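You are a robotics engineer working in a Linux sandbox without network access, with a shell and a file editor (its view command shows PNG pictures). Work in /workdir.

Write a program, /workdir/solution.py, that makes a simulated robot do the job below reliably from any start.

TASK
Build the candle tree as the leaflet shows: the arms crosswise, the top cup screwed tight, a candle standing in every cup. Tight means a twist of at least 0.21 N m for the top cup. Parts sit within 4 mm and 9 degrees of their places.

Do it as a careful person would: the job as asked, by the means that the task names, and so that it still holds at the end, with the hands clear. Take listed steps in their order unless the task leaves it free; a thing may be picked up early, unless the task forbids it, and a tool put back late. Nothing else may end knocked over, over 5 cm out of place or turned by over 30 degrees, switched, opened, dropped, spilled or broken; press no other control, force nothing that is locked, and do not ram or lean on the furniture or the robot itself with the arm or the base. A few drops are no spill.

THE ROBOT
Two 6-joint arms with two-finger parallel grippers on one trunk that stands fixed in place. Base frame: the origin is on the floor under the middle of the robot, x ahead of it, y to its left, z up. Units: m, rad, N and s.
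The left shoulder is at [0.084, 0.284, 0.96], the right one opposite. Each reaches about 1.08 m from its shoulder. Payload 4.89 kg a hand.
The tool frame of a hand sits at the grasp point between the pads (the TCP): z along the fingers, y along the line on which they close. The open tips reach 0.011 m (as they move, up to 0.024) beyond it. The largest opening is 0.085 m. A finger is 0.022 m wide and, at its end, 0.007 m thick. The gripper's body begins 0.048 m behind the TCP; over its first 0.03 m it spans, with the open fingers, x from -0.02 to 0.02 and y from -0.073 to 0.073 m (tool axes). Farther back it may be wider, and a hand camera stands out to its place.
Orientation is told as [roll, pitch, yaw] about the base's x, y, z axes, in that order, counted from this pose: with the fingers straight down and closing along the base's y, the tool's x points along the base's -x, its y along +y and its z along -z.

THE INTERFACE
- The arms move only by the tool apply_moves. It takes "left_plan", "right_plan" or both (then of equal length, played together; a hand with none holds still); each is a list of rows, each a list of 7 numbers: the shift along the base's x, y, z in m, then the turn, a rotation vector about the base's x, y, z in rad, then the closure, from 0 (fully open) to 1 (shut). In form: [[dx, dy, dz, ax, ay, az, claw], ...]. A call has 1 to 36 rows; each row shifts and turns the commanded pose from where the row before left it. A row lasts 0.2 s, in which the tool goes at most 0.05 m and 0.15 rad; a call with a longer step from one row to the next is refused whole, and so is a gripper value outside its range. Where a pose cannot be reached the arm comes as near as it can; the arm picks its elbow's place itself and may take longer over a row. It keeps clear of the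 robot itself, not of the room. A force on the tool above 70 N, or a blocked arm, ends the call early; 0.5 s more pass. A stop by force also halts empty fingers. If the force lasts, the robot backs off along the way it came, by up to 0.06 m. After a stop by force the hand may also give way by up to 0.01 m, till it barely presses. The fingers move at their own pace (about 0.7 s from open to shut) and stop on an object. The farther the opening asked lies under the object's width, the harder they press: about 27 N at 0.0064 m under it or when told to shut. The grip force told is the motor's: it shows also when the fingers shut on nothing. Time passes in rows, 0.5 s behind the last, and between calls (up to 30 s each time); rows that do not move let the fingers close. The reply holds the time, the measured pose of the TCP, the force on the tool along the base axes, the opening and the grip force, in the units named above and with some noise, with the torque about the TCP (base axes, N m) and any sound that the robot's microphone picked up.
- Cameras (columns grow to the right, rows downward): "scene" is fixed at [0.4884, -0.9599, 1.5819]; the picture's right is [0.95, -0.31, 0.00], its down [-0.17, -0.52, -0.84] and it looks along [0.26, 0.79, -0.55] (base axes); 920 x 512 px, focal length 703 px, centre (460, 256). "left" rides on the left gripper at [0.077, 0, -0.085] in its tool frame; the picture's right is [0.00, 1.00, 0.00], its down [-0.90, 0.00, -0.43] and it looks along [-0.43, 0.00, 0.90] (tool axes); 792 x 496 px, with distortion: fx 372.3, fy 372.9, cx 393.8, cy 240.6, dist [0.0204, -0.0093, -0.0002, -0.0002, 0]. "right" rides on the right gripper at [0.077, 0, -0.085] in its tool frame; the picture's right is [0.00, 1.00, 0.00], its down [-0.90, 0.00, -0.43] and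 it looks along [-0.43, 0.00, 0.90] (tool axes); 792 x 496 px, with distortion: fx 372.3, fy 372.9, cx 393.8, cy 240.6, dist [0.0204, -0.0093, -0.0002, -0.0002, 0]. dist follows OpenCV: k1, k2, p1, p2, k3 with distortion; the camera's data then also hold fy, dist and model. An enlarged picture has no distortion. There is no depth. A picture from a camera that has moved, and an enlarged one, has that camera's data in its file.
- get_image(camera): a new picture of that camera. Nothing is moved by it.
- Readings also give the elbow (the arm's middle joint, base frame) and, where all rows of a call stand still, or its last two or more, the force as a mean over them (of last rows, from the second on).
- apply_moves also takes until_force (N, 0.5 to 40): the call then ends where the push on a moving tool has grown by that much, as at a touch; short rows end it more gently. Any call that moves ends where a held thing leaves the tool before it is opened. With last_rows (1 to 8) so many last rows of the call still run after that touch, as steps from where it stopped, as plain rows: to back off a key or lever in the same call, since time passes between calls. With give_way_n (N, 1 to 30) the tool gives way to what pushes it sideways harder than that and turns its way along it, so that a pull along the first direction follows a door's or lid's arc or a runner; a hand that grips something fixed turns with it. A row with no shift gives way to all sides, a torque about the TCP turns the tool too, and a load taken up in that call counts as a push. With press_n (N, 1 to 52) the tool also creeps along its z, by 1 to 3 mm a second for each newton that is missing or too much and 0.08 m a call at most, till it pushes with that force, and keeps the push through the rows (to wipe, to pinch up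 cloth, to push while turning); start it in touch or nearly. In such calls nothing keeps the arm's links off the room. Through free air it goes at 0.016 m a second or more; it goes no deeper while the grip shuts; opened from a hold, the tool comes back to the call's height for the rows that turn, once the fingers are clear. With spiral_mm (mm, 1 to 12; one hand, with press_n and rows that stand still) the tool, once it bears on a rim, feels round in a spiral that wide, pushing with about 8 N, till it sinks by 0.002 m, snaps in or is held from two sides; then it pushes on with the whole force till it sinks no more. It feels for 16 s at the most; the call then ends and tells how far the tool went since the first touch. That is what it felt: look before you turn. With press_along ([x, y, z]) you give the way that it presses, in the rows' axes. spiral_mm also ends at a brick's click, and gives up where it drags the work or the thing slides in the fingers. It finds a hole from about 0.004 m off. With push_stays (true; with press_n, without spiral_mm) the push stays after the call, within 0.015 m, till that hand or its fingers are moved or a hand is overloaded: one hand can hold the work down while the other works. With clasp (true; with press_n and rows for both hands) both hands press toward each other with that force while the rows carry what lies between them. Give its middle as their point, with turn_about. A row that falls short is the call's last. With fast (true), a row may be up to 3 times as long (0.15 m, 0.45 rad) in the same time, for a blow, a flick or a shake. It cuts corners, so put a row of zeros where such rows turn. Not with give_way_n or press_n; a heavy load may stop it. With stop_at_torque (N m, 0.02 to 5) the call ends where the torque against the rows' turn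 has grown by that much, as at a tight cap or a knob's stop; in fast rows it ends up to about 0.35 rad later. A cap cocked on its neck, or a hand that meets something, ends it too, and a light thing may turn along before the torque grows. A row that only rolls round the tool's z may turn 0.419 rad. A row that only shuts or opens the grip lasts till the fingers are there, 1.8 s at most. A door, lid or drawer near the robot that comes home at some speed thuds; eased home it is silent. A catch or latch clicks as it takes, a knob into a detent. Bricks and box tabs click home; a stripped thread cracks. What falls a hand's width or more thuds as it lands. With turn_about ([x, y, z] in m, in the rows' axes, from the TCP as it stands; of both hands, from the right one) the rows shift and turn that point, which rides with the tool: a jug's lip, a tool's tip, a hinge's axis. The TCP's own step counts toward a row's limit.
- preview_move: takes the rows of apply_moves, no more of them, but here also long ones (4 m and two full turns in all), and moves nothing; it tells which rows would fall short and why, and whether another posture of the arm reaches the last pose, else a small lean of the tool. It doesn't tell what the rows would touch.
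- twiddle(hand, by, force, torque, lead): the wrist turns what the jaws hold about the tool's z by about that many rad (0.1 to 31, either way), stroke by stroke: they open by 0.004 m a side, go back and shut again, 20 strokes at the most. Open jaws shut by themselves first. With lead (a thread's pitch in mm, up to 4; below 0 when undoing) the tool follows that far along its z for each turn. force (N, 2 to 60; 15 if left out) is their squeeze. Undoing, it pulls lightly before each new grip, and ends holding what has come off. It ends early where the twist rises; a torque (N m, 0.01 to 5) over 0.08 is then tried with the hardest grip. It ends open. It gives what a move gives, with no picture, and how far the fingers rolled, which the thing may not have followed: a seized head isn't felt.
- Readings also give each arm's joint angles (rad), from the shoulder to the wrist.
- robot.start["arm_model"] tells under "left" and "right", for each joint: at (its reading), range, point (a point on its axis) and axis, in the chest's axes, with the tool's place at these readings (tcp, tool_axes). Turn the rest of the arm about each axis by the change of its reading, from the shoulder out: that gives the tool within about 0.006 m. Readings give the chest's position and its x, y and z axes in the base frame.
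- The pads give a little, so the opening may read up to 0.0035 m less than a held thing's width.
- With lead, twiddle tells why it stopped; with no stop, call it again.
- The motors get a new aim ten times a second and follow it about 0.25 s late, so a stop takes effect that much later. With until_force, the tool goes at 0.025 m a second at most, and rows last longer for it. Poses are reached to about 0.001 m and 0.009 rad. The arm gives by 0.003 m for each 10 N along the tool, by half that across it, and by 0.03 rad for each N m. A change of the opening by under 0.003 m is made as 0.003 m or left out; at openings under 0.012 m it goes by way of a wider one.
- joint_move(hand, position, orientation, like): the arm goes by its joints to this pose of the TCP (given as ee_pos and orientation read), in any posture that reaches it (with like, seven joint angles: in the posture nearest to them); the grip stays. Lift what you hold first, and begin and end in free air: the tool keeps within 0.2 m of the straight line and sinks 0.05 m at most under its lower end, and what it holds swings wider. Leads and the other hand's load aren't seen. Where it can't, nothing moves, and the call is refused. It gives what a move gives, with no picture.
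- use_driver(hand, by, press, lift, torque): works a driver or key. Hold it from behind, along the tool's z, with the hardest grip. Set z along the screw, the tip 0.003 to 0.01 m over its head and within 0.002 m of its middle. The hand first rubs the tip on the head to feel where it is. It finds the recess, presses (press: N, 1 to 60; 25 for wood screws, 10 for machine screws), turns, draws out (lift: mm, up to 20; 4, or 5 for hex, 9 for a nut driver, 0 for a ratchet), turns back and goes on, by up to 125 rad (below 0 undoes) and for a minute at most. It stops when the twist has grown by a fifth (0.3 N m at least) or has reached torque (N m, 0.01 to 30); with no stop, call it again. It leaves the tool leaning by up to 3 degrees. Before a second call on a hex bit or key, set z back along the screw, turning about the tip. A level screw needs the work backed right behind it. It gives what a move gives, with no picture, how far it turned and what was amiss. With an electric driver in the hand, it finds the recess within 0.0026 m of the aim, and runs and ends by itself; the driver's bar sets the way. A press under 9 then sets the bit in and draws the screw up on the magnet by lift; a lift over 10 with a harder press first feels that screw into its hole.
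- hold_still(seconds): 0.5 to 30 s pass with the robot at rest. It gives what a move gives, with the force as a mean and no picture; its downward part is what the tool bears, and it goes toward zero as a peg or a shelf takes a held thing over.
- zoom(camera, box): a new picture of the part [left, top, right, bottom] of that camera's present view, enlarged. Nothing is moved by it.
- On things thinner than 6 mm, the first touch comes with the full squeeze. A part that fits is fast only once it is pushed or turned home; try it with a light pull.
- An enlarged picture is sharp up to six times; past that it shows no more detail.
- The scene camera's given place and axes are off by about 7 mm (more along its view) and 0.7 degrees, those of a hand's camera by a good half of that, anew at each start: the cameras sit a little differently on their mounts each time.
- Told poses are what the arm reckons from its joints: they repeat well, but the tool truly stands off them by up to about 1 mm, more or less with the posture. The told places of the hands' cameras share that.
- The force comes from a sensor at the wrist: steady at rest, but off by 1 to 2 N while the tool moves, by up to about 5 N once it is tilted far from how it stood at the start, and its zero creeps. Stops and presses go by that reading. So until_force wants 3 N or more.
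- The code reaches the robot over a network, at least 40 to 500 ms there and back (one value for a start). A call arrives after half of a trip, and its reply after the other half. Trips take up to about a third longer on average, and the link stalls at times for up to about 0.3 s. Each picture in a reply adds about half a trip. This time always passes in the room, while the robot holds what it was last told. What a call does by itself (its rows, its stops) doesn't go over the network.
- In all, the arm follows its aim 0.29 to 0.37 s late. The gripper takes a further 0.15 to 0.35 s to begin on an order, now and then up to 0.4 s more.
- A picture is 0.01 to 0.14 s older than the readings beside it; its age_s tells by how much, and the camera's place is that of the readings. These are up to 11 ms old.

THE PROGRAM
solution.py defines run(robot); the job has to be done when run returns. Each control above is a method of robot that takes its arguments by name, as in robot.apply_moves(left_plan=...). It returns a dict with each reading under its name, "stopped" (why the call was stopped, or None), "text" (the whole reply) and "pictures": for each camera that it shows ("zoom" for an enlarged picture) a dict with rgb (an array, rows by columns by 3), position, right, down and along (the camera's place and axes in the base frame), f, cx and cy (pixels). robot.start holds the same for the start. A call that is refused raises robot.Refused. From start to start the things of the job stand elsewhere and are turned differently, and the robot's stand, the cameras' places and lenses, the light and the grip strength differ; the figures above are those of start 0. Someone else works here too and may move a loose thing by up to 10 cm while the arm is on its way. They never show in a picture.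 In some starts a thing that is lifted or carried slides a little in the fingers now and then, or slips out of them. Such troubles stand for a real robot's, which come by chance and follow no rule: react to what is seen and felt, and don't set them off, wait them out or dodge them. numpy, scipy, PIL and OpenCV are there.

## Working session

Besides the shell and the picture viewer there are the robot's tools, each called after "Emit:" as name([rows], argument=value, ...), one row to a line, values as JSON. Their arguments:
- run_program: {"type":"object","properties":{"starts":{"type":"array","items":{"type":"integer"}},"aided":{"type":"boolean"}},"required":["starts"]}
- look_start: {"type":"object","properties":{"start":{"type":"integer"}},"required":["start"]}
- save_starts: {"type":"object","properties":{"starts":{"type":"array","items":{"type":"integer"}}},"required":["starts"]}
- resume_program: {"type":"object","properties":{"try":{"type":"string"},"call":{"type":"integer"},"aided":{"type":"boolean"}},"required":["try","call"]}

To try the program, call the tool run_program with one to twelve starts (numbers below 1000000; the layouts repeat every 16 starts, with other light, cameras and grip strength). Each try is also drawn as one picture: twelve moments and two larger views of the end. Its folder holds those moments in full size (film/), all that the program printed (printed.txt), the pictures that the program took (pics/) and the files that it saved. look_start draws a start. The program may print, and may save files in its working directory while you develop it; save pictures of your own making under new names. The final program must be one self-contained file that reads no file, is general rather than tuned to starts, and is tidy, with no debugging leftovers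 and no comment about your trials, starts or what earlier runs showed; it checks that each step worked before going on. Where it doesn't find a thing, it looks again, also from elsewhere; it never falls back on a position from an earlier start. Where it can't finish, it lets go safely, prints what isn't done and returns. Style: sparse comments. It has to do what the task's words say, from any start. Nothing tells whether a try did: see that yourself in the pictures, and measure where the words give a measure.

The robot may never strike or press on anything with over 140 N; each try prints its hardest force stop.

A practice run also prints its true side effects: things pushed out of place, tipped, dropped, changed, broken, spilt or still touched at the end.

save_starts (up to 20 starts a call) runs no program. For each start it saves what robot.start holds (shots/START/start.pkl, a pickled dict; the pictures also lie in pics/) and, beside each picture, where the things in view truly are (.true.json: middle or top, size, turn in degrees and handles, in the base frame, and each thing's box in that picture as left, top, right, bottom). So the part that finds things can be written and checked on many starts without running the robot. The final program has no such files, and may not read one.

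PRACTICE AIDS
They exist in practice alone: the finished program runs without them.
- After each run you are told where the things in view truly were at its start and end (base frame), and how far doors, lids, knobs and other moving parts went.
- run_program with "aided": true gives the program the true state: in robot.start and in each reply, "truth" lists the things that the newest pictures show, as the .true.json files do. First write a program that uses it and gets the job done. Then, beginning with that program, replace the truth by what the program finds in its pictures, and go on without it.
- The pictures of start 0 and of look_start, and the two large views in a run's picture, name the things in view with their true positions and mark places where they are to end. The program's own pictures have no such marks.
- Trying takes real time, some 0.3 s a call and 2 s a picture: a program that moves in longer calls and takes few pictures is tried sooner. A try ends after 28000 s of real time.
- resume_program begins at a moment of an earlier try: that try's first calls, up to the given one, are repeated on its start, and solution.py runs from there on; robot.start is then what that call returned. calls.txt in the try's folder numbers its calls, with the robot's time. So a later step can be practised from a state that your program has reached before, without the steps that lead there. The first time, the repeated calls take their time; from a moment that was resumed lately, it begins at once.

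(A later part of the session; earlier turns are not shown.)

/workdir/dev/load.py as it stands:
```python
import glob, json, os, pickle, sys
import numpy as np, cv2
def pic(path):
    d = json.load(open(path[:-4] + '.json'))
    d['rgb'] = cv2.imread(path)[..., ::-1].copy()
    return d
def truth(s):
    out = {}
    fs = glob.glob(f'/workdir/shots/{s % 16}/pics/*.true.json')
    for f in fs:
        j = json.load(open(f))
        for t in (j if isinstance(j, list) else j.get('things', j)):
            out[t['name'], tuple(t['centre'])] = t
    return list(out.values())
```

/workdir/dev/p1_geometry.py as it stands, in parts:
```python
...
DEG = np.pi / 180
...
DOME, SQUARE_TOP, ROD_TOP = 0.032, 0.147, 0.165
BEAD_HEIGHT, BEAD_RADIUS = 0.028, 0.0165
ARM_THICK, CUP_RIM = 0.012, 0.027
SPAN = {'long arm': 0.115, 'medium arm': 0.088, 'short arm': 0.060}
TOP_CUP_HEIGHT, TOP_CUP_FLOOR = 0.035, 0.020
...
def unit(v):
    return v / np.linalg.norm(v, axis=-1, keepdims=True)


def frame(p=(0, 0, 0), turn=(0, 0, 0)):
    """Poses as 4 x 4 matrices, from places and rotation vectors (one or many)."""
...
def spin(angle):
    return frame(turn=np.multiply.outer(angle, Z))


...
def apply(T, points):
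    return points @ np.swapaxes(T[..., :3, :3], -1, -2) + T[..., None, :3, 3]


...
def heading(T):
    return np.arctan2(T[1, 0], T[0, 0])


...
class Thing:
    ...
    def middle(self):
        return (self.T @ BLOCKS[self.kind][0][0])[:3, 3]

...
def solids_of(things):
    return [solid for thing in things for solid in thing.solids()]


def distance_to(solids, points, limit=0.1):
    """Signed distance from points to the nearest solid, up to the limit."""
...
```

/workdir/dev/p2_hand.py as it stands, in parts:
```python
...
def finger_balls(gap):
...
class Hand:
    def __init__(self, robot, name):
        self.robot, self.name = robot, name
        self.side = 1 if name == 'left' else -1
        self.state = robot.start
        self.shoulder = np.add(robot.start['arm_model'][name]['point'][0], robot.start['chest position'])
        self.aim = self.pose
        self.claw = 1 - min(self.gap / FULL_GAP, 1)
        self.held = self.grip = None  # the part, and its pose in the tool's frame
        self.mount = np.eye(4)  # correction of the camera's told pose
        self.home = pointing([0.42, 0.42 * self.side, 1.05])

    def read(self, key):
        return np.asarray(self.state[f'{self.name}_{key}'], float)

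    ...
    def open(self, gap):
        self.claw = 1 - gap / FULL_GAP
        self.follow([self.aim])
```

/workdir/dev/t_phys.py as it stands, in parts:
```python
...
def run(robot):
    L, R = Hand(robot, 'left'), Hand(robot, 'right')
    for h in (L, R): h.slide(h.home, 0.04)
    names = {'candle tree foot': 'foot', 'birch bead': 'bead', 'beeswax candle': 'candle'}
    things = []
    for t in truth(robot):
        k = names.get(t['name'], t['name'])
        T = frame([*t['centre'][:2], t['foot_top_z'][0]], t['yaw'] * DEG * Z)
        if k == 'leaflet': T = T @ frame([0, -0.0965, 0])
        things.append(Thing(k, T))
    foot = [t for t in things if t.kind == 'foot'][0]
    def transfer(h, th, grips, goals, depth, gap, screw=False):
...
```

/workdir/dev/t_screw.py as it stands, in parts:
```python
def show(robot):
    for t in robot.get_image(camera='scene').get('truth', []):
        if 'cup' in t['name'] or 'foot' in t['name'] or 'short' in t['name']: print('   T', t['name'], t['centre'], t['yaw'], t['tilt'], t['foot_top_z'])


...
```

View /tmp/m.png

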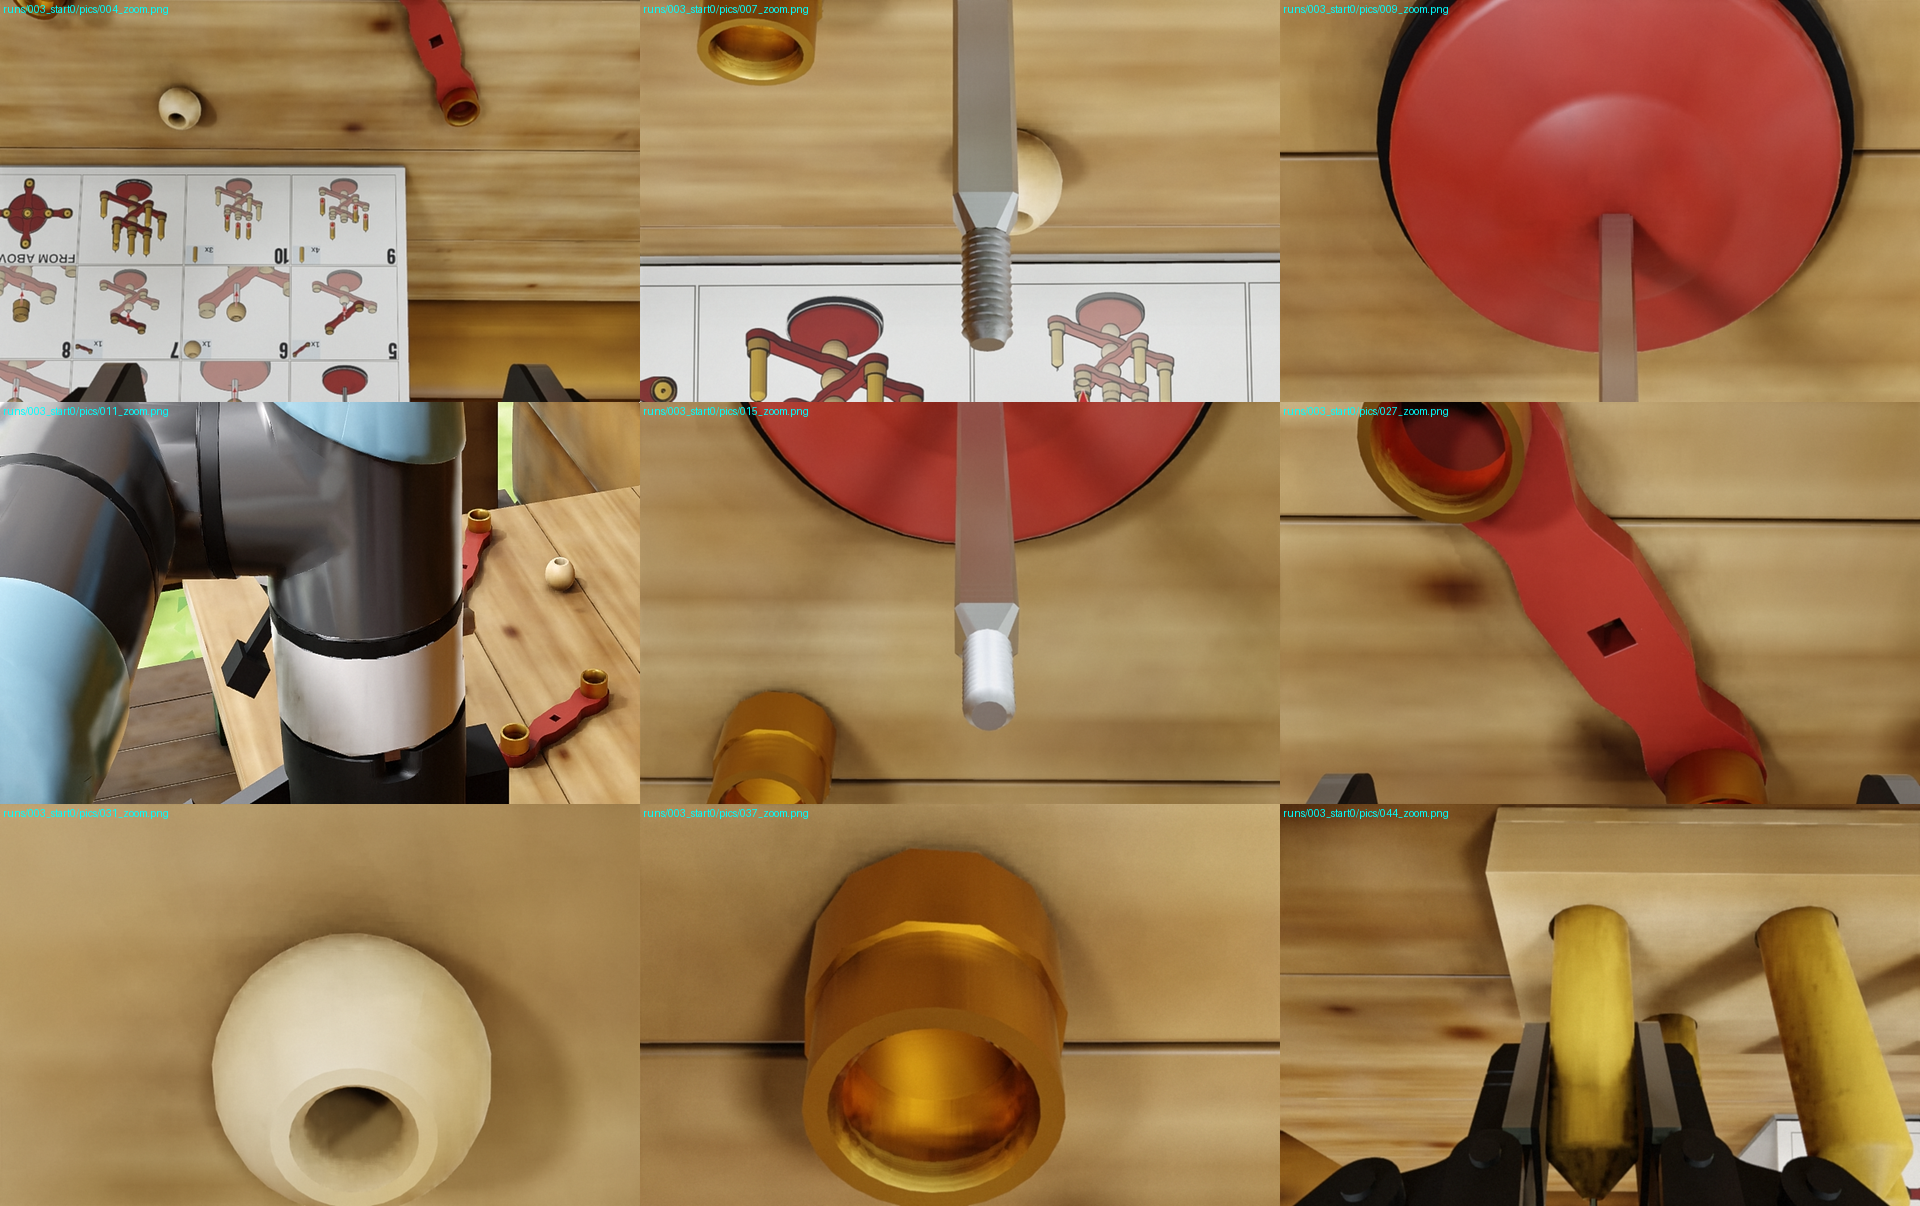

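```bash
cd /workdir && cat > dev/p3_sight.py <<'E'


def rim(z, radius, slopes=(90,), x=0.0):
    """Samples of a round edge: place, direction, and the normals of the faces from which it shows."""
    a = np.linspace(0, 2 * np.pi, int(np.clip(radius * 3000, 12, 90)), endpoint=False)
    out = np.stack([np.cos(a), np.sin(a), 0 * a], 1)
    normals = [np.cos(s * DEG) * out + np.sin(s * DEG) * Z for s in (slopes[0], slopes[-1])]
    return np.stack([x * X + z * Z + radius * out, np.cross(Z, out), *normals], 1)


def crease(a, b, normals, count=None):
    a, b = np.array(a, float), np.array(b, float)
    count = count or int(np.clip(np.linalg.norm(b - a) / 0.003, 2, 40))
    return np.array([[a + (i + 0.5) / count * (b - a), unit(b - a), normals[0], normals[-1]] for i in range(count)])


def copies(edges, *maps):
    return np.concatenate([np.concatenate(edges) @ np.array(M, float).T for M in maps])


QUARTERS = spin(np.arange(4) * np.pi / 2)[:, :3, :3]


def arm_edges(span):
    border = [(0, 0.014), (0.017, 0.014), (0.03, 0.0105), (span - 0.03, 0.0105), (span - 0.014, 0.0135)]
    side = [crease([*a, z], [*b, z], normals) for a, b in zip(border, border[1:]) if a != b
            for z, normals in ((ARM_THICK, [Z]), (0, [Y - 0.15 * Z]))]
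    hole = [crease([0.0045, -0.0035, ARM_THICK], [0.0045, 0.0035, ARM_THICK], [Z], 5)]
    cups = [rim(CUP_RIM, radius, x=x) for x in (-span, span) for radius in (0.014, 0.0117)]
    return np.concatenate([copies(side, *(np.diag([i, j, 1]) for i in (1, -1) for j in (1, -1))), copies(hole, *QUARTERS), *cups])


def rod_edges():
    corners = [crease([0.004, y, 0.04], [0.004, y, SQUARE_TOP], [X, X + np.sign(y) * Y], 14) for y in (-0.0035, 0.0035)]
    return copies(corners + [crease([0.004, -0.003, SQUARE_TOP], [0.004, 0.003, SQUARE_TOP], [X, X + 2 * Z], 8)], *QUARTERS)


SHEET = apply(frame(turn=-27 * DEG * X), np.array([[-0.21, 0, 0], [0.21, 0, 0], [0.21, 0, 0.297], [-0.21, 0, 0.297]]))
EDGES = {
    'foot': np.concatenate([rim(0, 0.06, (-8,)), rim(0.012, 0.056, (20,)), rim(ROD_TOP, 0.002), rod_edges()]),
    'bead': np.concatenate([rim(BEAD_HEIGHT, 0.007), rim(0, 0.007, (-90,)), rim(BEAD_HEIGHT, 0.009, (60, 90))]),
    'top cup': np.concatenate([rim(TOP_CUP_HEIGHT, 0.0145, (0, 90)), rim(TOP_CUP_HEIGHT, 0.0117), rim(0, 0.0158, (0, -90))]),
    'candle': rim(0, 0.01, (0, -90)),
    'leaflet': np.concatenate([crease(a, b, [Z]) for a, b in zip(SHEET, np.roll(SHEET, 1, 0))]),
    **{kind: arm_edges(span) for kind, span in SPAN.items()},
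}
# Smooth round faces, whose outline depends on the viewpoint: x, then height and radius at both ends.
CONES = {
    'foot': [(0, 0.153, 0.003, 0.163, 0.003)],
    'top cup': [(0, 0.001, 0.0158, 0.016, 0.0158), (0, 0.02, 0.0145, 0.034, 0.0145)],
    'candle': [(0, 0.002, 0.01, 0.076, 0.01), (0, 0.078, 0.008, 0.083, 0.002)],
    **{kind: [(x, 0.013, 0.014, 0.026, 0.014) for x in (-span, span)] for kind, span in SPAN.items()},
}


def outline(kind, eye):
    """Places and directions of the edges of a part that face an eye, in the part's frame."""
    edges = EDGES[kind]
    found = [edges[(np.einsum('nij,nj->ni', edges[:, 2:], eye - edges[:, 0]) > 0).any(1), :2]]
    for x, low, r_low, high, r_high in CONES.get(kind, []):
        to_eye = eye - [x, 0, low]
        cosine = (r_low + (r_high - r_low) / (high - low) * to_eye[2]) / np.hypot(*to_eye[:2])
        for sign in (1, -1) if abs(cosine) < 0.9 else ():
            out = spin(np.arctan2(to_eye[1], to_eye[0]) + sign * np.arccos(cosine))[:3, 0]
            found.append(crease([x, 0, low] + r_low * out, [x, 0, high] + r_high * out, [Z], int((high - low) / 0.002) + 2)[:, :2])
    if kind == 'bead':
        to_eye = eye - BEAD_HEIGHT / 2 * Z
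        lift = BEAD_RADIUS ** 2 / np.linalg.norm(to_eye)
        ring = rim(lift, np.sqrt(BEAD_RADIUS ** 2 - lift ** 2))[:, :2] @ Rotation.align_vectors([to_eye], [Z])[0].as_matrix().T
        ring = ring[np.abs(ring[:, 0, 2]) < BEAD_HEIGHT / 2 - 0.0005]
        found.append(ring + [BEAD_HEIGHT / 2 * Z, 0 * Z])
    return np.concatenate(found).swapaxes(0, 1)


class View:
    """One picture, with the camera that took it."""

    def __init__(self, picture, hand):
        self.hand, self.tool = hand, hand.pose
        self.told = frame(picture['position'], Rotation.from_matrix(
            np.transpose([picture['right'], picture['down'], picture['along']])).as_rotvec())
        self.error = np.eye(4)  # of the arm's reckoning in this posture
        self.focal = np.array([picture['f'], picture.get('fy') or picture['f']])
        self.centre = np.array([picture['cx'], picture['cy']]) - 0.5
        self.distortion = picture.get('dist') or [0] * 5
        self.rgb = np.array(picture['rgb'], np.float32)
        self.fingers = np.full(self.rgb.shape[:2], np.inf, np.float32)  # their distance, by pixel
        balls = finger_balls(hand.gap)
        self.finger_balls = apply(self.tool, balls[:, :3]), balls[:, 3]

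    @property
    def T(self):
        return self.told @ self.hand.mount @ self.error

    @property
    def eye(self):
        return self.T[:3, 3]

    def project(self, points):
        """Pixels of points; those that are far out of view get a pixel outside the picture."""
        T = self.T
        local = (points - T[:3, 3]) @ T[:3, :3]
        depth = np.maximum(local[..., 2], 1e-3)
        x, y = np.clip(local[..., 0] / depth, -2, 2), np.clip(local[..., 1] / depth, -2, 2)
        k1, k2, p1, p2, k3 = self.distortion
        rr = np.minimum(x * x + y * y, 2.2)
        radial = 1 + rr * (k1 + rr * (k2 + rr * k3))
        bent = [x * radial + 2 * p1 * x * y + p2 * (rr + 2 * x * x), y * radial + 2 * p2 * x * y + p1 * (rr + 2 * y * y)]
        return (np.stack(bent, -1) * self.focal + self.centre).astype(np.float32)

    def sees(self, points, solids=(), margin=4):
        pixels = self.project(points)
        seen = ((pixels > margin) & (pixels < np.array(self.rgb.shape[1::-1]) - margin)).all(1)
        rays, lengths = unit(self.eye - points), np.linalg.norm(self.eye - points, axis=1)
        centres, radii = self.finger_balls
        offsets = centres - points[:, None]
        along = np.clip(np.einsum('nkj,nj->nk', offsets, rays), 0, lengths[:, None])
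        seen &= (np.linalg.norm(offsets - along[..., None] * rays[:, None], axis=2) > radii + 0.0005).all(1)
        if seen.any() and solids:
            steps = np.minimum(np.arange(0.003, 0.25, 0.004), lengths[seen, None])
            seen[seen] = distance_to(solids, points[seen, None] + steps[..., None] * rays[seen, None], 0.0).min(1) > -0.0005
        return seen

    def edges(self, kind, T, solids, reach):
        """For the visible outline of a part: the colour steps found across it, within reach."""
        points, directions = outline(kind, apply(np.linalg.inv(T), self.eye[None])[0])
        points, directions = apply(T, points), directions @ T[:3, :3].T
        normals = np.cross(directions, unit(points - self.eye))
        keep = self.sees(points, solids) & (np.linalg.norm(normals, axis=1) > 0.15)
        if keep.sum() < 8:
            return None
        points, normals = points[keep], unit(normals[keep])
        pixel = (points - self.eye) @ self.T[:3, 2] / self.focal[0]
        step = np.maximum(0.6 * pixel, reach / 30)
        half = int(reach / np.median(step)) + 7
        across = step[:, None] * np.arange(-half, half + 1)
        lines = points[:, None] + across[..., None] * normals[:, None]
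        along = (2 * step[:, None] * np.cross(normals, unit(points - self.eye)))[:, None]
        colours = sum(cv2.remap(self.rgb, self.project(lines + k * along), None, cv2.INTER_LINEAR,
                                borderMode=cv2.BORDER_REPLICATE) for k in (-1, 0, 1)) / 3
        change = colours[:, 3:] - colours[:, :-3]
        relative = change / ((colours[:, 3:] + colours[:, :-3]) / 2 + 20)
        shade = relative.mean(2)
        strength = np.sqrt(shade ** 2 + 6 * ((relative - shade[..., None]) ** 2).sum(2))
        size = np.linalg.norm(change, axis=2) + 1e-6
        before, here, after = size[:, :-2], size[:, 1:-1], size[:, 2:]
        peak = (here >= before) & (here > after)
        shift = np.where(peak, (after - before) / np.maximum(2 * (2 * here - before - after), 1e-6), 0)
        strength = peak * strength[:, 1:-1] ** 2
        return points, normals, pixel, across[:, 2:-3] + (0.5 + shift) * step[:, None], strength / (strength + 0.2 ** 2)
E
cat > dev/p4_fit.py <<'E'


def twist(points, normals, T):
    """How a small shift and turn of frame T, in its own axes, moves points along their normals."""
    return np.hstack([normals @ T[:3, :3], np.cross(points - T[:3, 3], normals) @ T[:3, :3]])


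def spread(shift, turn):
    return np.r_[np.broadcast_to(shift, 3), np.broadcast_to(turn, 3)].astype(float)


class Unknown:
    """A pose to be fitted; it may depart from its first value by about sigma, along the axes of a frame."""

    def __init__(self, owner, key, axes, sigma):
        self.owner, self.key, self.axes, self.sigma = owner, key, axes, sigma
        self.first, self.change = getattr(owner, key), np.zeros(6)

    def move(self, change):
        self.change = self.change + change
        setattr(self.owner, self.key, self.axes @ frame(self.change[:3], self.change[3:]) @ np.linalg.inv(self.axes) @ self.first)


def resting(thing, shift=0.01, turn=0.3, height=0.0003):
    return Unknown(thing, 'T', frame(thing.middle), spread([shift, shift, height], [0.001, 0.001, turn]))


def fit(views, parts, reach, others=(), shared=(), level=None):
    """Moves the unknowns till the parts' outlines lie on edges; returns each part's share of matched outline."""
    unknowns = [*parts, *shared]
    at = {id(u.owner): slice(6 * i, 6 * i + 6) for i, u in enumerate(unknowns)}
    prior = np.diag(np.concatenate([u.sigma for u in unknowns]) ** 2)
    if level:
        heights = np.arange(len(parts)) * 6 + 2
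        prior[np.ix_(heights, heights)] += level ** 2
    stiffness = np.linalg.inv(prior)
    things = {*others, *(u.owner for u in parts)}
    for window in (reach, reach / 3, 0):
        rows = []
        for part, view in itertools.product(parts, views):
            thing = part.owner
            found = view.edges(thing.kind, thing.T, solids_of(things - {thing}), 2 * window + 0.0006)
            if found:
                points, normals, pixel, offsets, strength = found
                J = np.zeros((len(points), len(prior)))
                J[:, at[id(thing)]] = twist(points, normals, part.axes @ frame(part.change[:3]))
                for owner in (view, view.hand):
                    if id(owner) in at:
                        J[:, at[id(owner)]] = -twist(points, normals, view.T)
                rows.append((thing, view, J, np.hypot(0.6 * pixel, 0.0002), offsets, strength))
        so_far, step = np.concatenate([u.change for u in unknowns]), np.zeros(len(prior))
        for width in np.geomspace(1, 0.25, 7) * window:
            A, b = stiffness.copy(), -stiffness @ so_far
            support = {part.owner: [] for part in parts}
            for thing, view, J, noise, offsets, strength in rows:
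                miss = offsets - (J @ step)[:, None]
                weights = strength * np.exp(-0.5 * miss ** 2 / (noise ** 2 + width ** 2)[:, None])
                total = weights.sum(1) + 1e-9
                trust = total / (total + 0.15) / (4 * noise ** 2 + width ** 2)
                A += J.T @ (trust[:, None] * J)
                b += J.T @ (trust * (weights * offsets).sum(1) / total)
                support[thing].append(total / (total + 0.15))
            step = np.linalg.solve(A, b)
        for u in unknowns:
            u.move(step[at[id(u.owner)]])
    return [np.concatenate(shares).sum() / (sum(map(len, shares)) + 10) if shares else 0.0 for shares in support.values()]
E
cat > dev/off.py <<'E'
import sys; sys.path.insert(0, '/workdir/dev')
from load import *
import time
np.set_printoptions(precision=3, suppress=True, linewidth=170)
for f in ('p1_geometry', 'p2_hand', 'p3_sight', 'p4_fit', 'p5_find'):
    if os.path.exists(f'/workdir/dev/{f}.py'): exec(compile(open(f'/workdir/dev/{f}.py').read(), f, 'exec'))
CAM = frame([0.077, 0, -0.085]); CAM[:3, :3] = np.transpose([[0, 1, 0], unit(np.array([-0.9, 0, -0.43])), unit(np.array([-0.43, 0, 0.9]))])
class Fake:
    def __init__(s, name): s.name, s.mount, s.gap, s.held = name, np.eye(4), 0.085, None
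def view(path, hand, gap=0.085):
    p = pic(path); T = frame(p['position']); T[:3, :3] = np.transpose([p['right'], p['down'], p['along']])
    hand.pose, hand.gap = T @ np.linalg.inv(CAM), gap
    v = View(p, hand); v.path = path
    return v
def things_of(s):
    names = {'candle tree foot': 'foot', 'birch bead': 'bead', 'beeswax candle': 'candle'}
    out = []
    for t in truth(s):
        k = names.get(t['name'], t['name'])
        if k in EDGES and k != 'leaflet': out.append(Thing(k, frame([*t['centre'][:2], t['foot_top_z'][0]], t['yaw'] * DEG * Z)))
    return out
def survey(s, run='011'):
    hands = {n: Fake(n) for n in ('left', 'right')}
    views = [view(f, hands[n]) for n in hands for f in sorted(glob.glob(f'/workdir/runs/{run}_start{s}/pics/*_{n}.png'))[1:]]
    return hands, views
def overlay(v, things, scale=2, box=None):
    im = cv2.resize(np.clip(v.rgb, 0, 255).astype(np.uint8)[..., ::-1], None, fx=scale, fy=scale, interpolation=cv2.INTER_CUBIC)
    for t in things:
        if t.kind not in EDGES: continue
        e = v.edges(t.kind, t.T, solids_of([o for o in things if o is not t]), 0.001)
        if e:
            for u in (v.project(e[0]) + 0.5) * scale - 0.5: cv2.circle(im, tuple(np.round(u * 8).astype(int)), 8, (0, 255, 0), -1, cv2.LINE_AA, 3)
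    if box is not None: im = im[int(box[1] * scale):int(box[3] * scale), int(box[0] * scale):int(box[2] * scale)]
    return im
def crop(v, things, t, size=0.05, out=400):
    c = v.project(t.middle[None])[0]; r = size * v.focal[0] / ((t.middle - v.eye) @ v.T[:3, 2]); sc = out / (2 * r)
    M = np.array([[sc, 0, out / 2 - sc * c[0]], [0, sc, out / 2 - sc * c[1]]])
    im = cv2.warpAffine(np.clip(v.rgb, 0, 255).astype(np.uint8)[..., ::-1], M, (out, out), flags=cv2.INTER_CUBIC)
    e = v.edges(t.kind, t.T, solids_of([o for o in things if o is not t]), 0.001)
    if e:
        for u in v.project(e[0]) * sc + M[:, 2]: cv2.circle(im, tuple(np.round(u * 8).astype(int)), 9, (0, 255, 0), -1, cv2.LINE_AA, 3)
    return im
def sheet(ims, cols, path='/tmp/m.png'):
    ims = list(ims); ims += [np.zeros_like(ims[0])] * (-len(ims) % cols)
    cv2.imwrite(path, np.vstack([np.hstack(ims[i:i + cols]) for i in range(0, len(ims), cols)]))
def mounts(hands): return [Unknown(h, 'mount', h.mount, spread(0.004, 0.008)) for h in hands.values()]
def errors(views): return [Unknown(v, 'error', v.error, spread(0.0003, 0.0007)) for v in views]
E
cat > /tmp/t1.py <<'E'
exec(open('/workdir/dev/off.py').read())
for s in map(int, sys.argv[1:]):
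    hands, views = survey(s); things = things_of(s); true = [t.T.copy() for t in things]
    t0 = time.time()
    foot = [t for t in things if t.kind == 'foot'][0]
    q = fit(views, [resting(foot, 0.0005, 0.005)], 0.008, things, mounts(hands))
    q = fit(views, [resting(t) for t in things], 0.002, things, mounts(hands) + errors(views), level=0.005)
    print(s, 'time', round(time.time() - t0, 1), 'mount', [np.r_[h.mount[:3, 3], Rotation.from_matrix(h.mount[:3, :3]).as_rotvec()] * 1000 for h in hands.values()])
    for t, T, k in zip(things, true, q): print('  ', t.kind, (t.T[:3, 3] - T[:3, 3]) * 1000, round((heading(t.T) - heading(T)) / DEG, 1), round(k, 2))
    print(np.array([np.r_[v.error[:3, 3], Rotation.from_matrix(v.error[:3, :3]).as_rotvec()] * 1000 for v in views]).std(0))
    sheet([overlay(views[i], things, 1.25) for i in (2, 4, 5, 8)], 2)
E
python3 /tmp/t1.py 0
```

```text
0 time 3.4 mount [array([-3.114, -7.112,  6.278, -1.577, -2.206, -2.113]), array([ 0.387, -2.262,  4.175, -1.907,  6.026, -0.309])]
   foot [ 0.116 -0.537 -0.673] 0.1 0.74
   bead [ 0.585 -1.027  0.008] 0.0 0.66
   long arm [-0.078 -0.583 -0.627] -0.4 0.74
   bead [ 1.751  0.222 -0.258] 0.0 0.65
   medium arm [ 0.433 -0.349 -0.215] -0.4 0.69
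   bead [ 0.778  0.176 -0.063] -0.0 0.61
   short arm [ 0.087 -0.739 -0.426] -0.4 0.69
   candle [ 0.134 -1.209 -0.223] -0.0 0.6
   candle [ 0.195 -1.25  -0.255] 0.0 0.61
   candle [ 0.279 -1.351 -0.275] -0.0 0.63
   candle [-0.024 -1.2   -0.284] 0.0 0.57
   candle [ 0.357 -1.281 -0.188] -0.0 0.61
   candle [ 0.356 -1.272 -0.169] 0.0 0.67
   candle [ 0.278 -1.439 -0.366] 0.0 0.6
   top cup [ 0.199 -1.127 -0.463] -0.0 0.68
[0.367 0.336 0.196 0.444 0.477 0.298]
```

View /tmp/m.png

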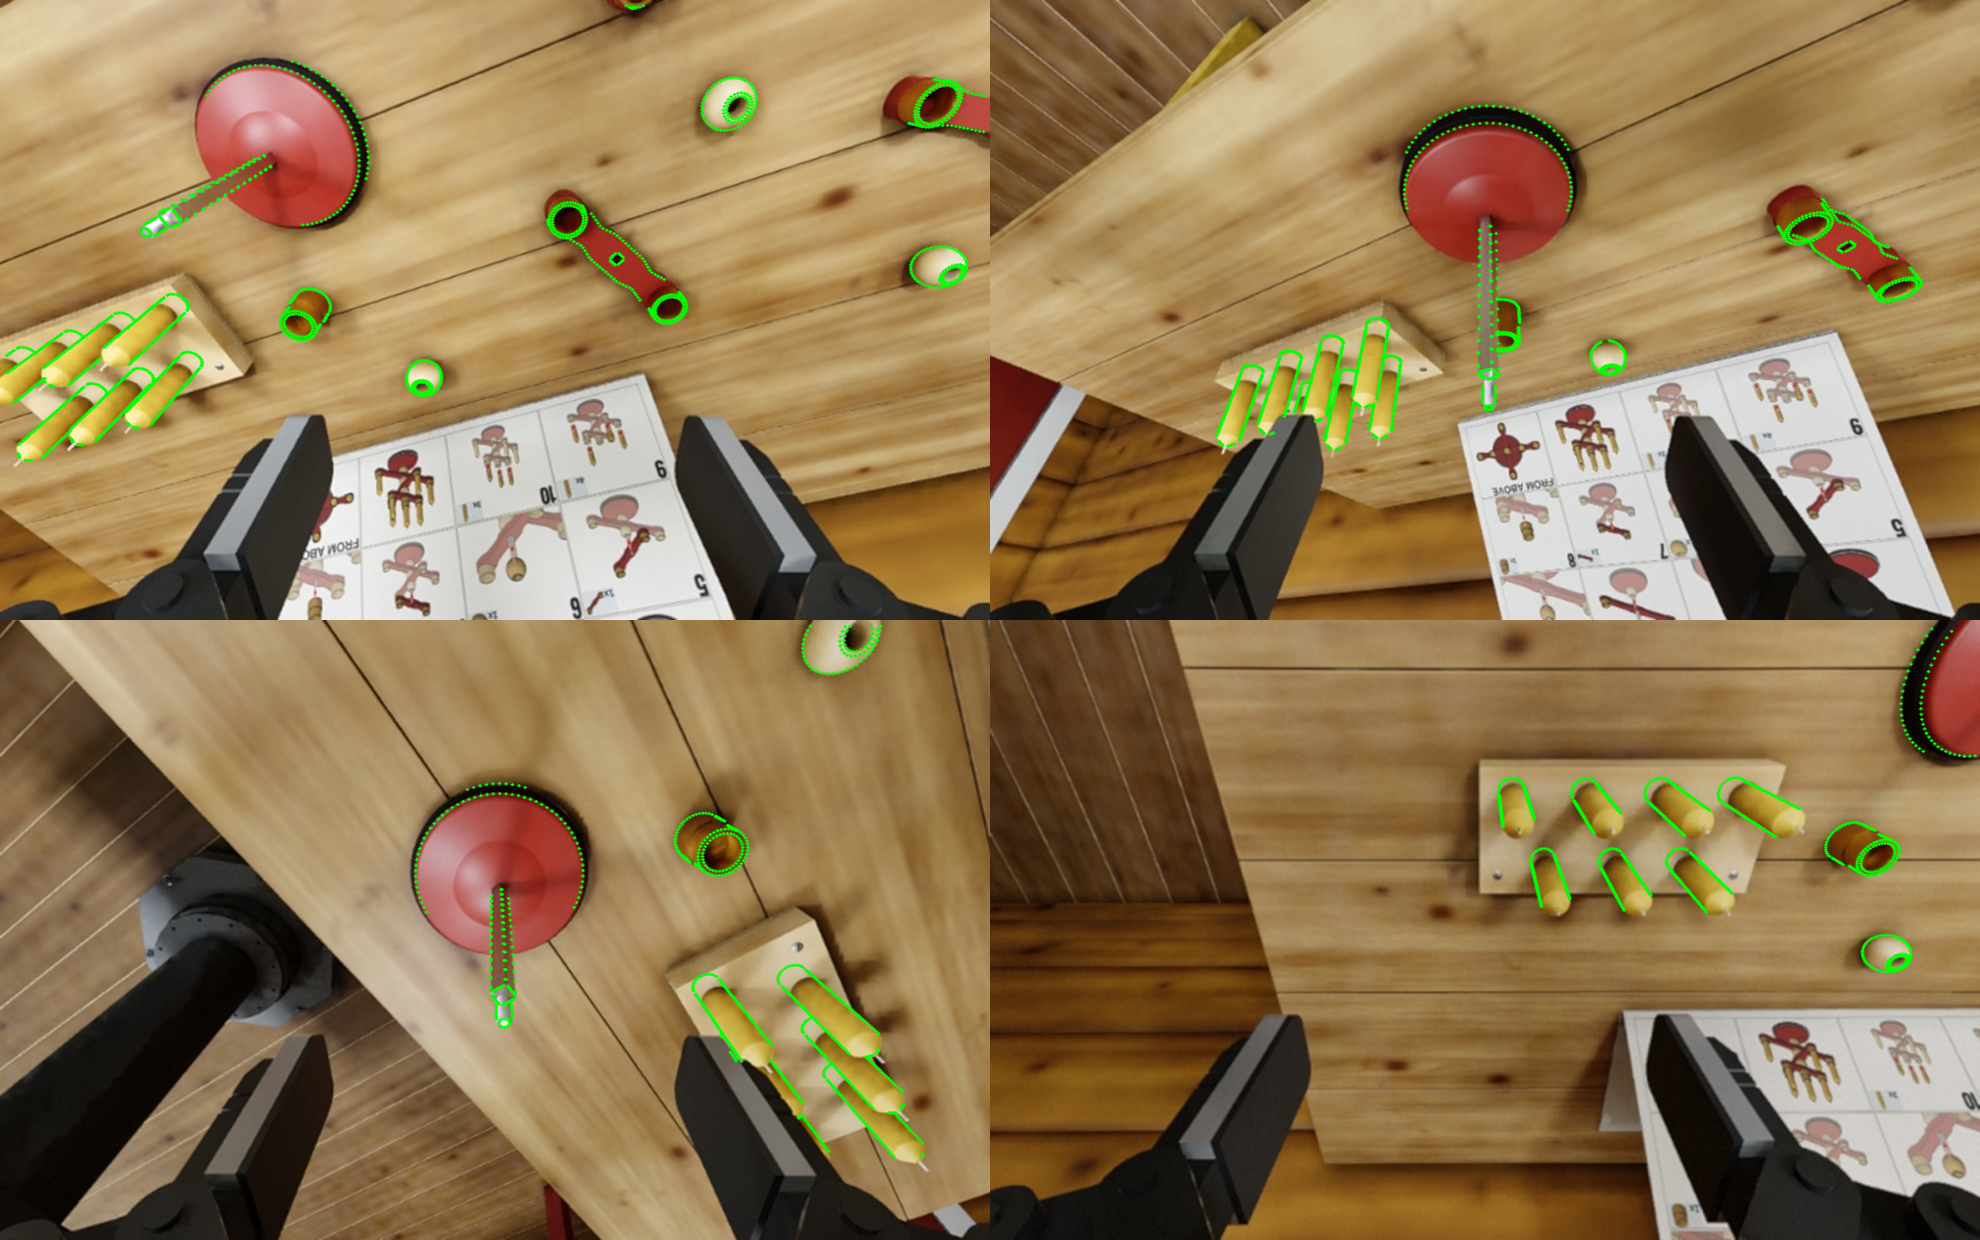

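```bash
cd /workdir && cat > /tmp/cal.py <<'E'
exec(open('/workdir/dev/off.py').read())
out = {}
for s in range(12):
    hands, views = survey(s); things = things_of(s); true = [t.T.copy() for t in things]
    foot = [t for t in things if t.kind == 'foot'][0]
    q = fit(views, [resting(foot, 0.0005, 0.005)], 0.008, things, mounts(hands))
    q = fit(views, [resting(t, turn=0.01 if t.kind == 'foot' else 0.3) for t in things], 0.002, things, mounts(hands) + errors(views), level=0.005)
    d = np.array([t.T[:3, 3] - T[:3, 3] for t, T in zip(things, true)]) * 1000
    print(s, *[np.round(np.r_[h.mount[:3, 3], Rotation.from_matrix(h.mount[:3, :3]).as_rotvec()] * 1000, 1) for h in hands.values()], 'd', d.mean(0).round(1), d.std(0).round(1), 'minq', round(min(q), 2))
    out[s] = {n: h.mount for n, h in hands.items()}, [v.error for v in views], [t.T for t in things]
pickle.dump(out, open('/tmp/cal.pkl', 'wb'))
E
python3 /tmp/cal.py
cat >> dev/off.py <<'E'
def calibrated(s):
    m, e, Ts = pickle.load(open('/tmp/cal.pkl', 'rb'))[s]
    hands, views = survey(s); things = things_of(s)
    for n in hands: hands[n].mount = m[n]
    for v, x in zip(views, e): v.error = x
    for t, T in zip(things, Ts): t.T = T
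    return hands, views, things
E
cat > /tmp/ev.py <<'E'
exec(open('/workdir/dev/off.py').read())
# unwrapped colour profiles: radial and vertical, by view elevation
data = [calibrated(s) for s in (0, 1, 3, 6, 7, 10)]
def heat(kind, rs, zs, arcs, x=0.0, maxd=0.42):
    H = np.zeros((len(zs), len(rs))); n = 0
    for hands, views, things in data:
        for v in views:
            g = cv2.GaussianBlur(v.rgb, (0, 0), 0.5)
            for t in things:
                if t.kind != kind or np.linalg.norm(v.eye - t.middle) > maxd: continue
                eye = apply(np.linalg.inv(t.T), v.eye[None])[0] - x * X; az = np.arctan2(eye[1], eye[0])
                for a in az + np.array(arcs) * DEG:
                    out = np.array([np.cos(a), np.sin(a), 0])
                    P = apply(t.T, (x * X + rs[None, :, None] * out + zs[:, None, None] * Z).reshape(-1, 3))
                    if not v.sees(P[[0, len(rs) - 1, -len(rs), -1]], solids_of([o for o in things if o is not t])).all(): continue
                    m = unit(np.cross(np.cross(Z, t.T[:3, :3] @ out), P - v.eye)) * 0.00025
                    c = [cv2.remap(g, v.project(P + k * m).reshape(len(zs), len(rs), 2), None, cv2.INTER_CUBIC) for k in (1, -1)]
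                    H += np.linalg.norm(c[0] - c[1], axis=2); n += 1
    H /= n
    pk = (H == cv2.dilate(H, np.ones((9, 9)))) & (H > 0.45 * H.max())
    print(kind, arcs[:2], n, [(round(rs[j] * 1000, 2), round(zs[i] * 1000, 2), round(H[i, j], 1)) for i, j in zip(*np.nonzero(pk))])
    return cv2.resize(cv2.applyColorMap((H[::-1] / H.max() * 255).astype(np.uint8), cv2.COLORMAP_INFERNO), (400, 500), interpolation=cv2.INTER_NEAREST)
def rng(a, b): return np.arange(a, b + 1e-6, 0.2) / 1000
near, far, full = range(-80, 81, 20), range(100, 261, 20), range(0, 360, 20)
ims = [heat('foot', rng(48, 64), rng(-3, 25), a) for a in (near, far)] + [heat('bead', rng(3, 13), rng(22, 32), full), heat('top cup', rng(8, 18), rng(28, 38), full),
       heat('top cup', rng(10, 20), rng(-4, 24), near), heat('short arm', rng(8, 18), rng(20, 30), full, 0.06), heat('long arm', rng(8, 18), rng(20, 30), full, 0.115), heat('medium arm', rng(8, 18), rng(20, 30), full, 0.088), heat('candle', rng(5, 15), rng(66, 86), far), heat('candle', rng(5, 15), rng(10, 26), near)]
sheet(ims, 5)
E
python3 /tmp/ev.py
```

```text
0 [-3.1 -7.1  6.3 -1.6 -2.2 -2.1] [ 0.4 -2.3  4.2 -1.9  6.  -0.3] d [ 0.4 -0.9 -0.3] [0.4 0.5 0.2] minq 0.57
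1 [-2.   2.6  4.6 -3.6  1.2 -5.7] [-3.3  0.7 -0.6 -3.7 -6.2  3.5] d [0.5 0.6 0.4] [0.2 0.3 0.2] minq 0.6
2 [-0.8 -2.7  9.1  2.  -3.4  3.2] [-1.4  1.8 -6.6 -4.2  2.2 -4. ] d [ 0.2 -0.8 -0.7] [0.3 0.4 0.2] minq 0.62
3 [-4.8  3.  -5.2  1.9  0.4 -6.8] [ 0.9 -0.2  7.6 -4.2  7.4  4.3] d [0.8 0.3 1.4] [0.3 0.4 0.2] minq 0.59
4 [ 7.4 -5.1  2.6  3.   1.3 -0.3] [-2.4  3.8  2.9  6.5  3.3  3.6] d [ 0.9 -0.8 -1.3] [0.3 0.5 0.2] minq 0.6
5 [ 0.8 -1.   9.5  8.5 -4.3 -8.2] [ 0.1  2.5  1.3 -4.9 -1.1 -0.7] d [ 0.3 -1.4  0.6] [0.3 0.4 0.1] minq 0.57
6 [-0.6  0.2  3.  -2.5  4.7  0.2] [-4.5 -0.7 -0.6  7.6 -1.4  5.6] d [ 0.4 -1.  -0.6] [0.4 0.5 0.2] minq 0.62
7 [ 0.5  4.3  1.1  1.3  0.2 -0.8] [1.9 5.2 3.7 1.9 0.3 0.7] d [ 0.1 -1.  -0.3] [0.3 0.6 0.2] minq 0.6
8 [-4.9  4.1 -2.3  7.8 -0.2 -2.9] [-2.4 -1.  -5.9  3.9 -3.2  6. ] d [-0.2  0.5  0.4] [0.3 0.4 0.1] minq 0.63
9 [  5.5   0.3   0.7 -10.2  -4.7  -4.8] [ 1.1 -0.9  2.3 -1.7 -8.9 -1.7] d [ 0.3 -0.2 -0.1] [0.3 0.5 0.2] minq 0.62
10 [0.8 1.2 3.8 1.1 4.8 0.5] [ 4.  -0.1  5.9 -0.3 -0.4 10.6] d [-0.6 -1.8 -0.5] [0.4 0.3 0.2] minq 0.61
11 [-0.8 -4.7 -3.3  3.6  0.6  3. ] [-2.1  0.3  1.6 -1.8  5.3  1.1] d [ 0.1 -0.5 -0.1] [0.2 0.4 0.1] minq 0.61
foot range(-80, -40, 20) 387 [(np.float64(60.0), np.float64(1.0), np.float64(37.2)), (np.float64(56.2), np.float64(12.0), np.float64(38.0)), (np.float64(54.0), np.float64(17.0), np.float64(19.3)), (np.float64(59.0), np.float64(17.4), np.float64(18.1)), (np.float64(55.6), np.float64(21.0), np.float64(24.3)), (np.float64(57.6), np.float64(24.2), np.float64(28.0))]
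foot range(100, 140, 20) 387 [(np.float64(59.2), np.float64(12.2), np.float64(27.2)), (np.float64(55.8), np.float64(17.0), np.float64(23.7))]
bead range(0, 40, 20) 850 [(np.float64(5.4), np.float64(25.6), np.float64(49.7)), (np.float64(6.8), np.float64(27.8), np.float64(60.6))]
top cup range(0, 40, 20) 455 [(np.float64(14.4), np.float64(34.8), np.float64(26.1)), (np.float64(11.6), np.float64(35.0), np.float64(33.0))]
top cup range(-80, -40, 20) 236 [(np.float64(19.4), np.float64(-0.2), np.float64(8.2)), (np.float64(19.6), np.float64(1.4), np.float64(8.4)), (np.float64(15.6), np.float64(2.6), np.float64(13.3)), (np.float64(19.4), np.float64(4.8), np.float64(8.5)), (np.float64(10.8), np.float64(9.8), np.float64(10.0)), (np.float64(11.2), np.float64(13.2), np.float64(11.0)), (np.float64(15.8), np.float64(19.8), np.float64(14.6)), (np.float64(14.4), np.float64(20.2), np.float64(15.4)), (np.float64(11.4), np.float64(20.8), np.float64(7.9)), (np.float64(15.8), np.float64(22.4), np.float64(12.7)), (np.float64(10.0), np.float64(24.0), np.float64(11.5)), (np.float64(13.0), np.float64(24.0), np.float64(8.2))]
short arm range(0, 40, 20) 173 [(np.float64(16.0), np.float64(20.0), np.float64(11.9)), (np.float64(13.8), np.float64(27.2), np.float64(23.6)), (np.float64(11.6), np.float64(27.4), np.float64(26.3)), (np.float64(12.4), np.float64(29.0), np.float64(22.4))]
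long arm range(0, 40, 20) 163 [(np.float64(13.8), np.float64(26.8), np.float64(26.3)), (np.float64(11.6), np.float64(27.0), np.float64(43.8))]
medium arm range(0, 40, 20) 138 [(np.float64(12.8), np.float64(23.0), np.float64(22.9)), (np.float64(13.8), np.float64(27.0), np.float64(33.4)), (np.float64(11.6), np.float64(27.2), np.float64(45.2))]
candle range(100, 140, 20) 936 [(np.float64(9.6), np.float64(76.0), np.float64(26.9))]
candle range(-80, -40, 20) 935 [(np.float64(11.0), np.float64(18.0), np.float64(36.1))]
```

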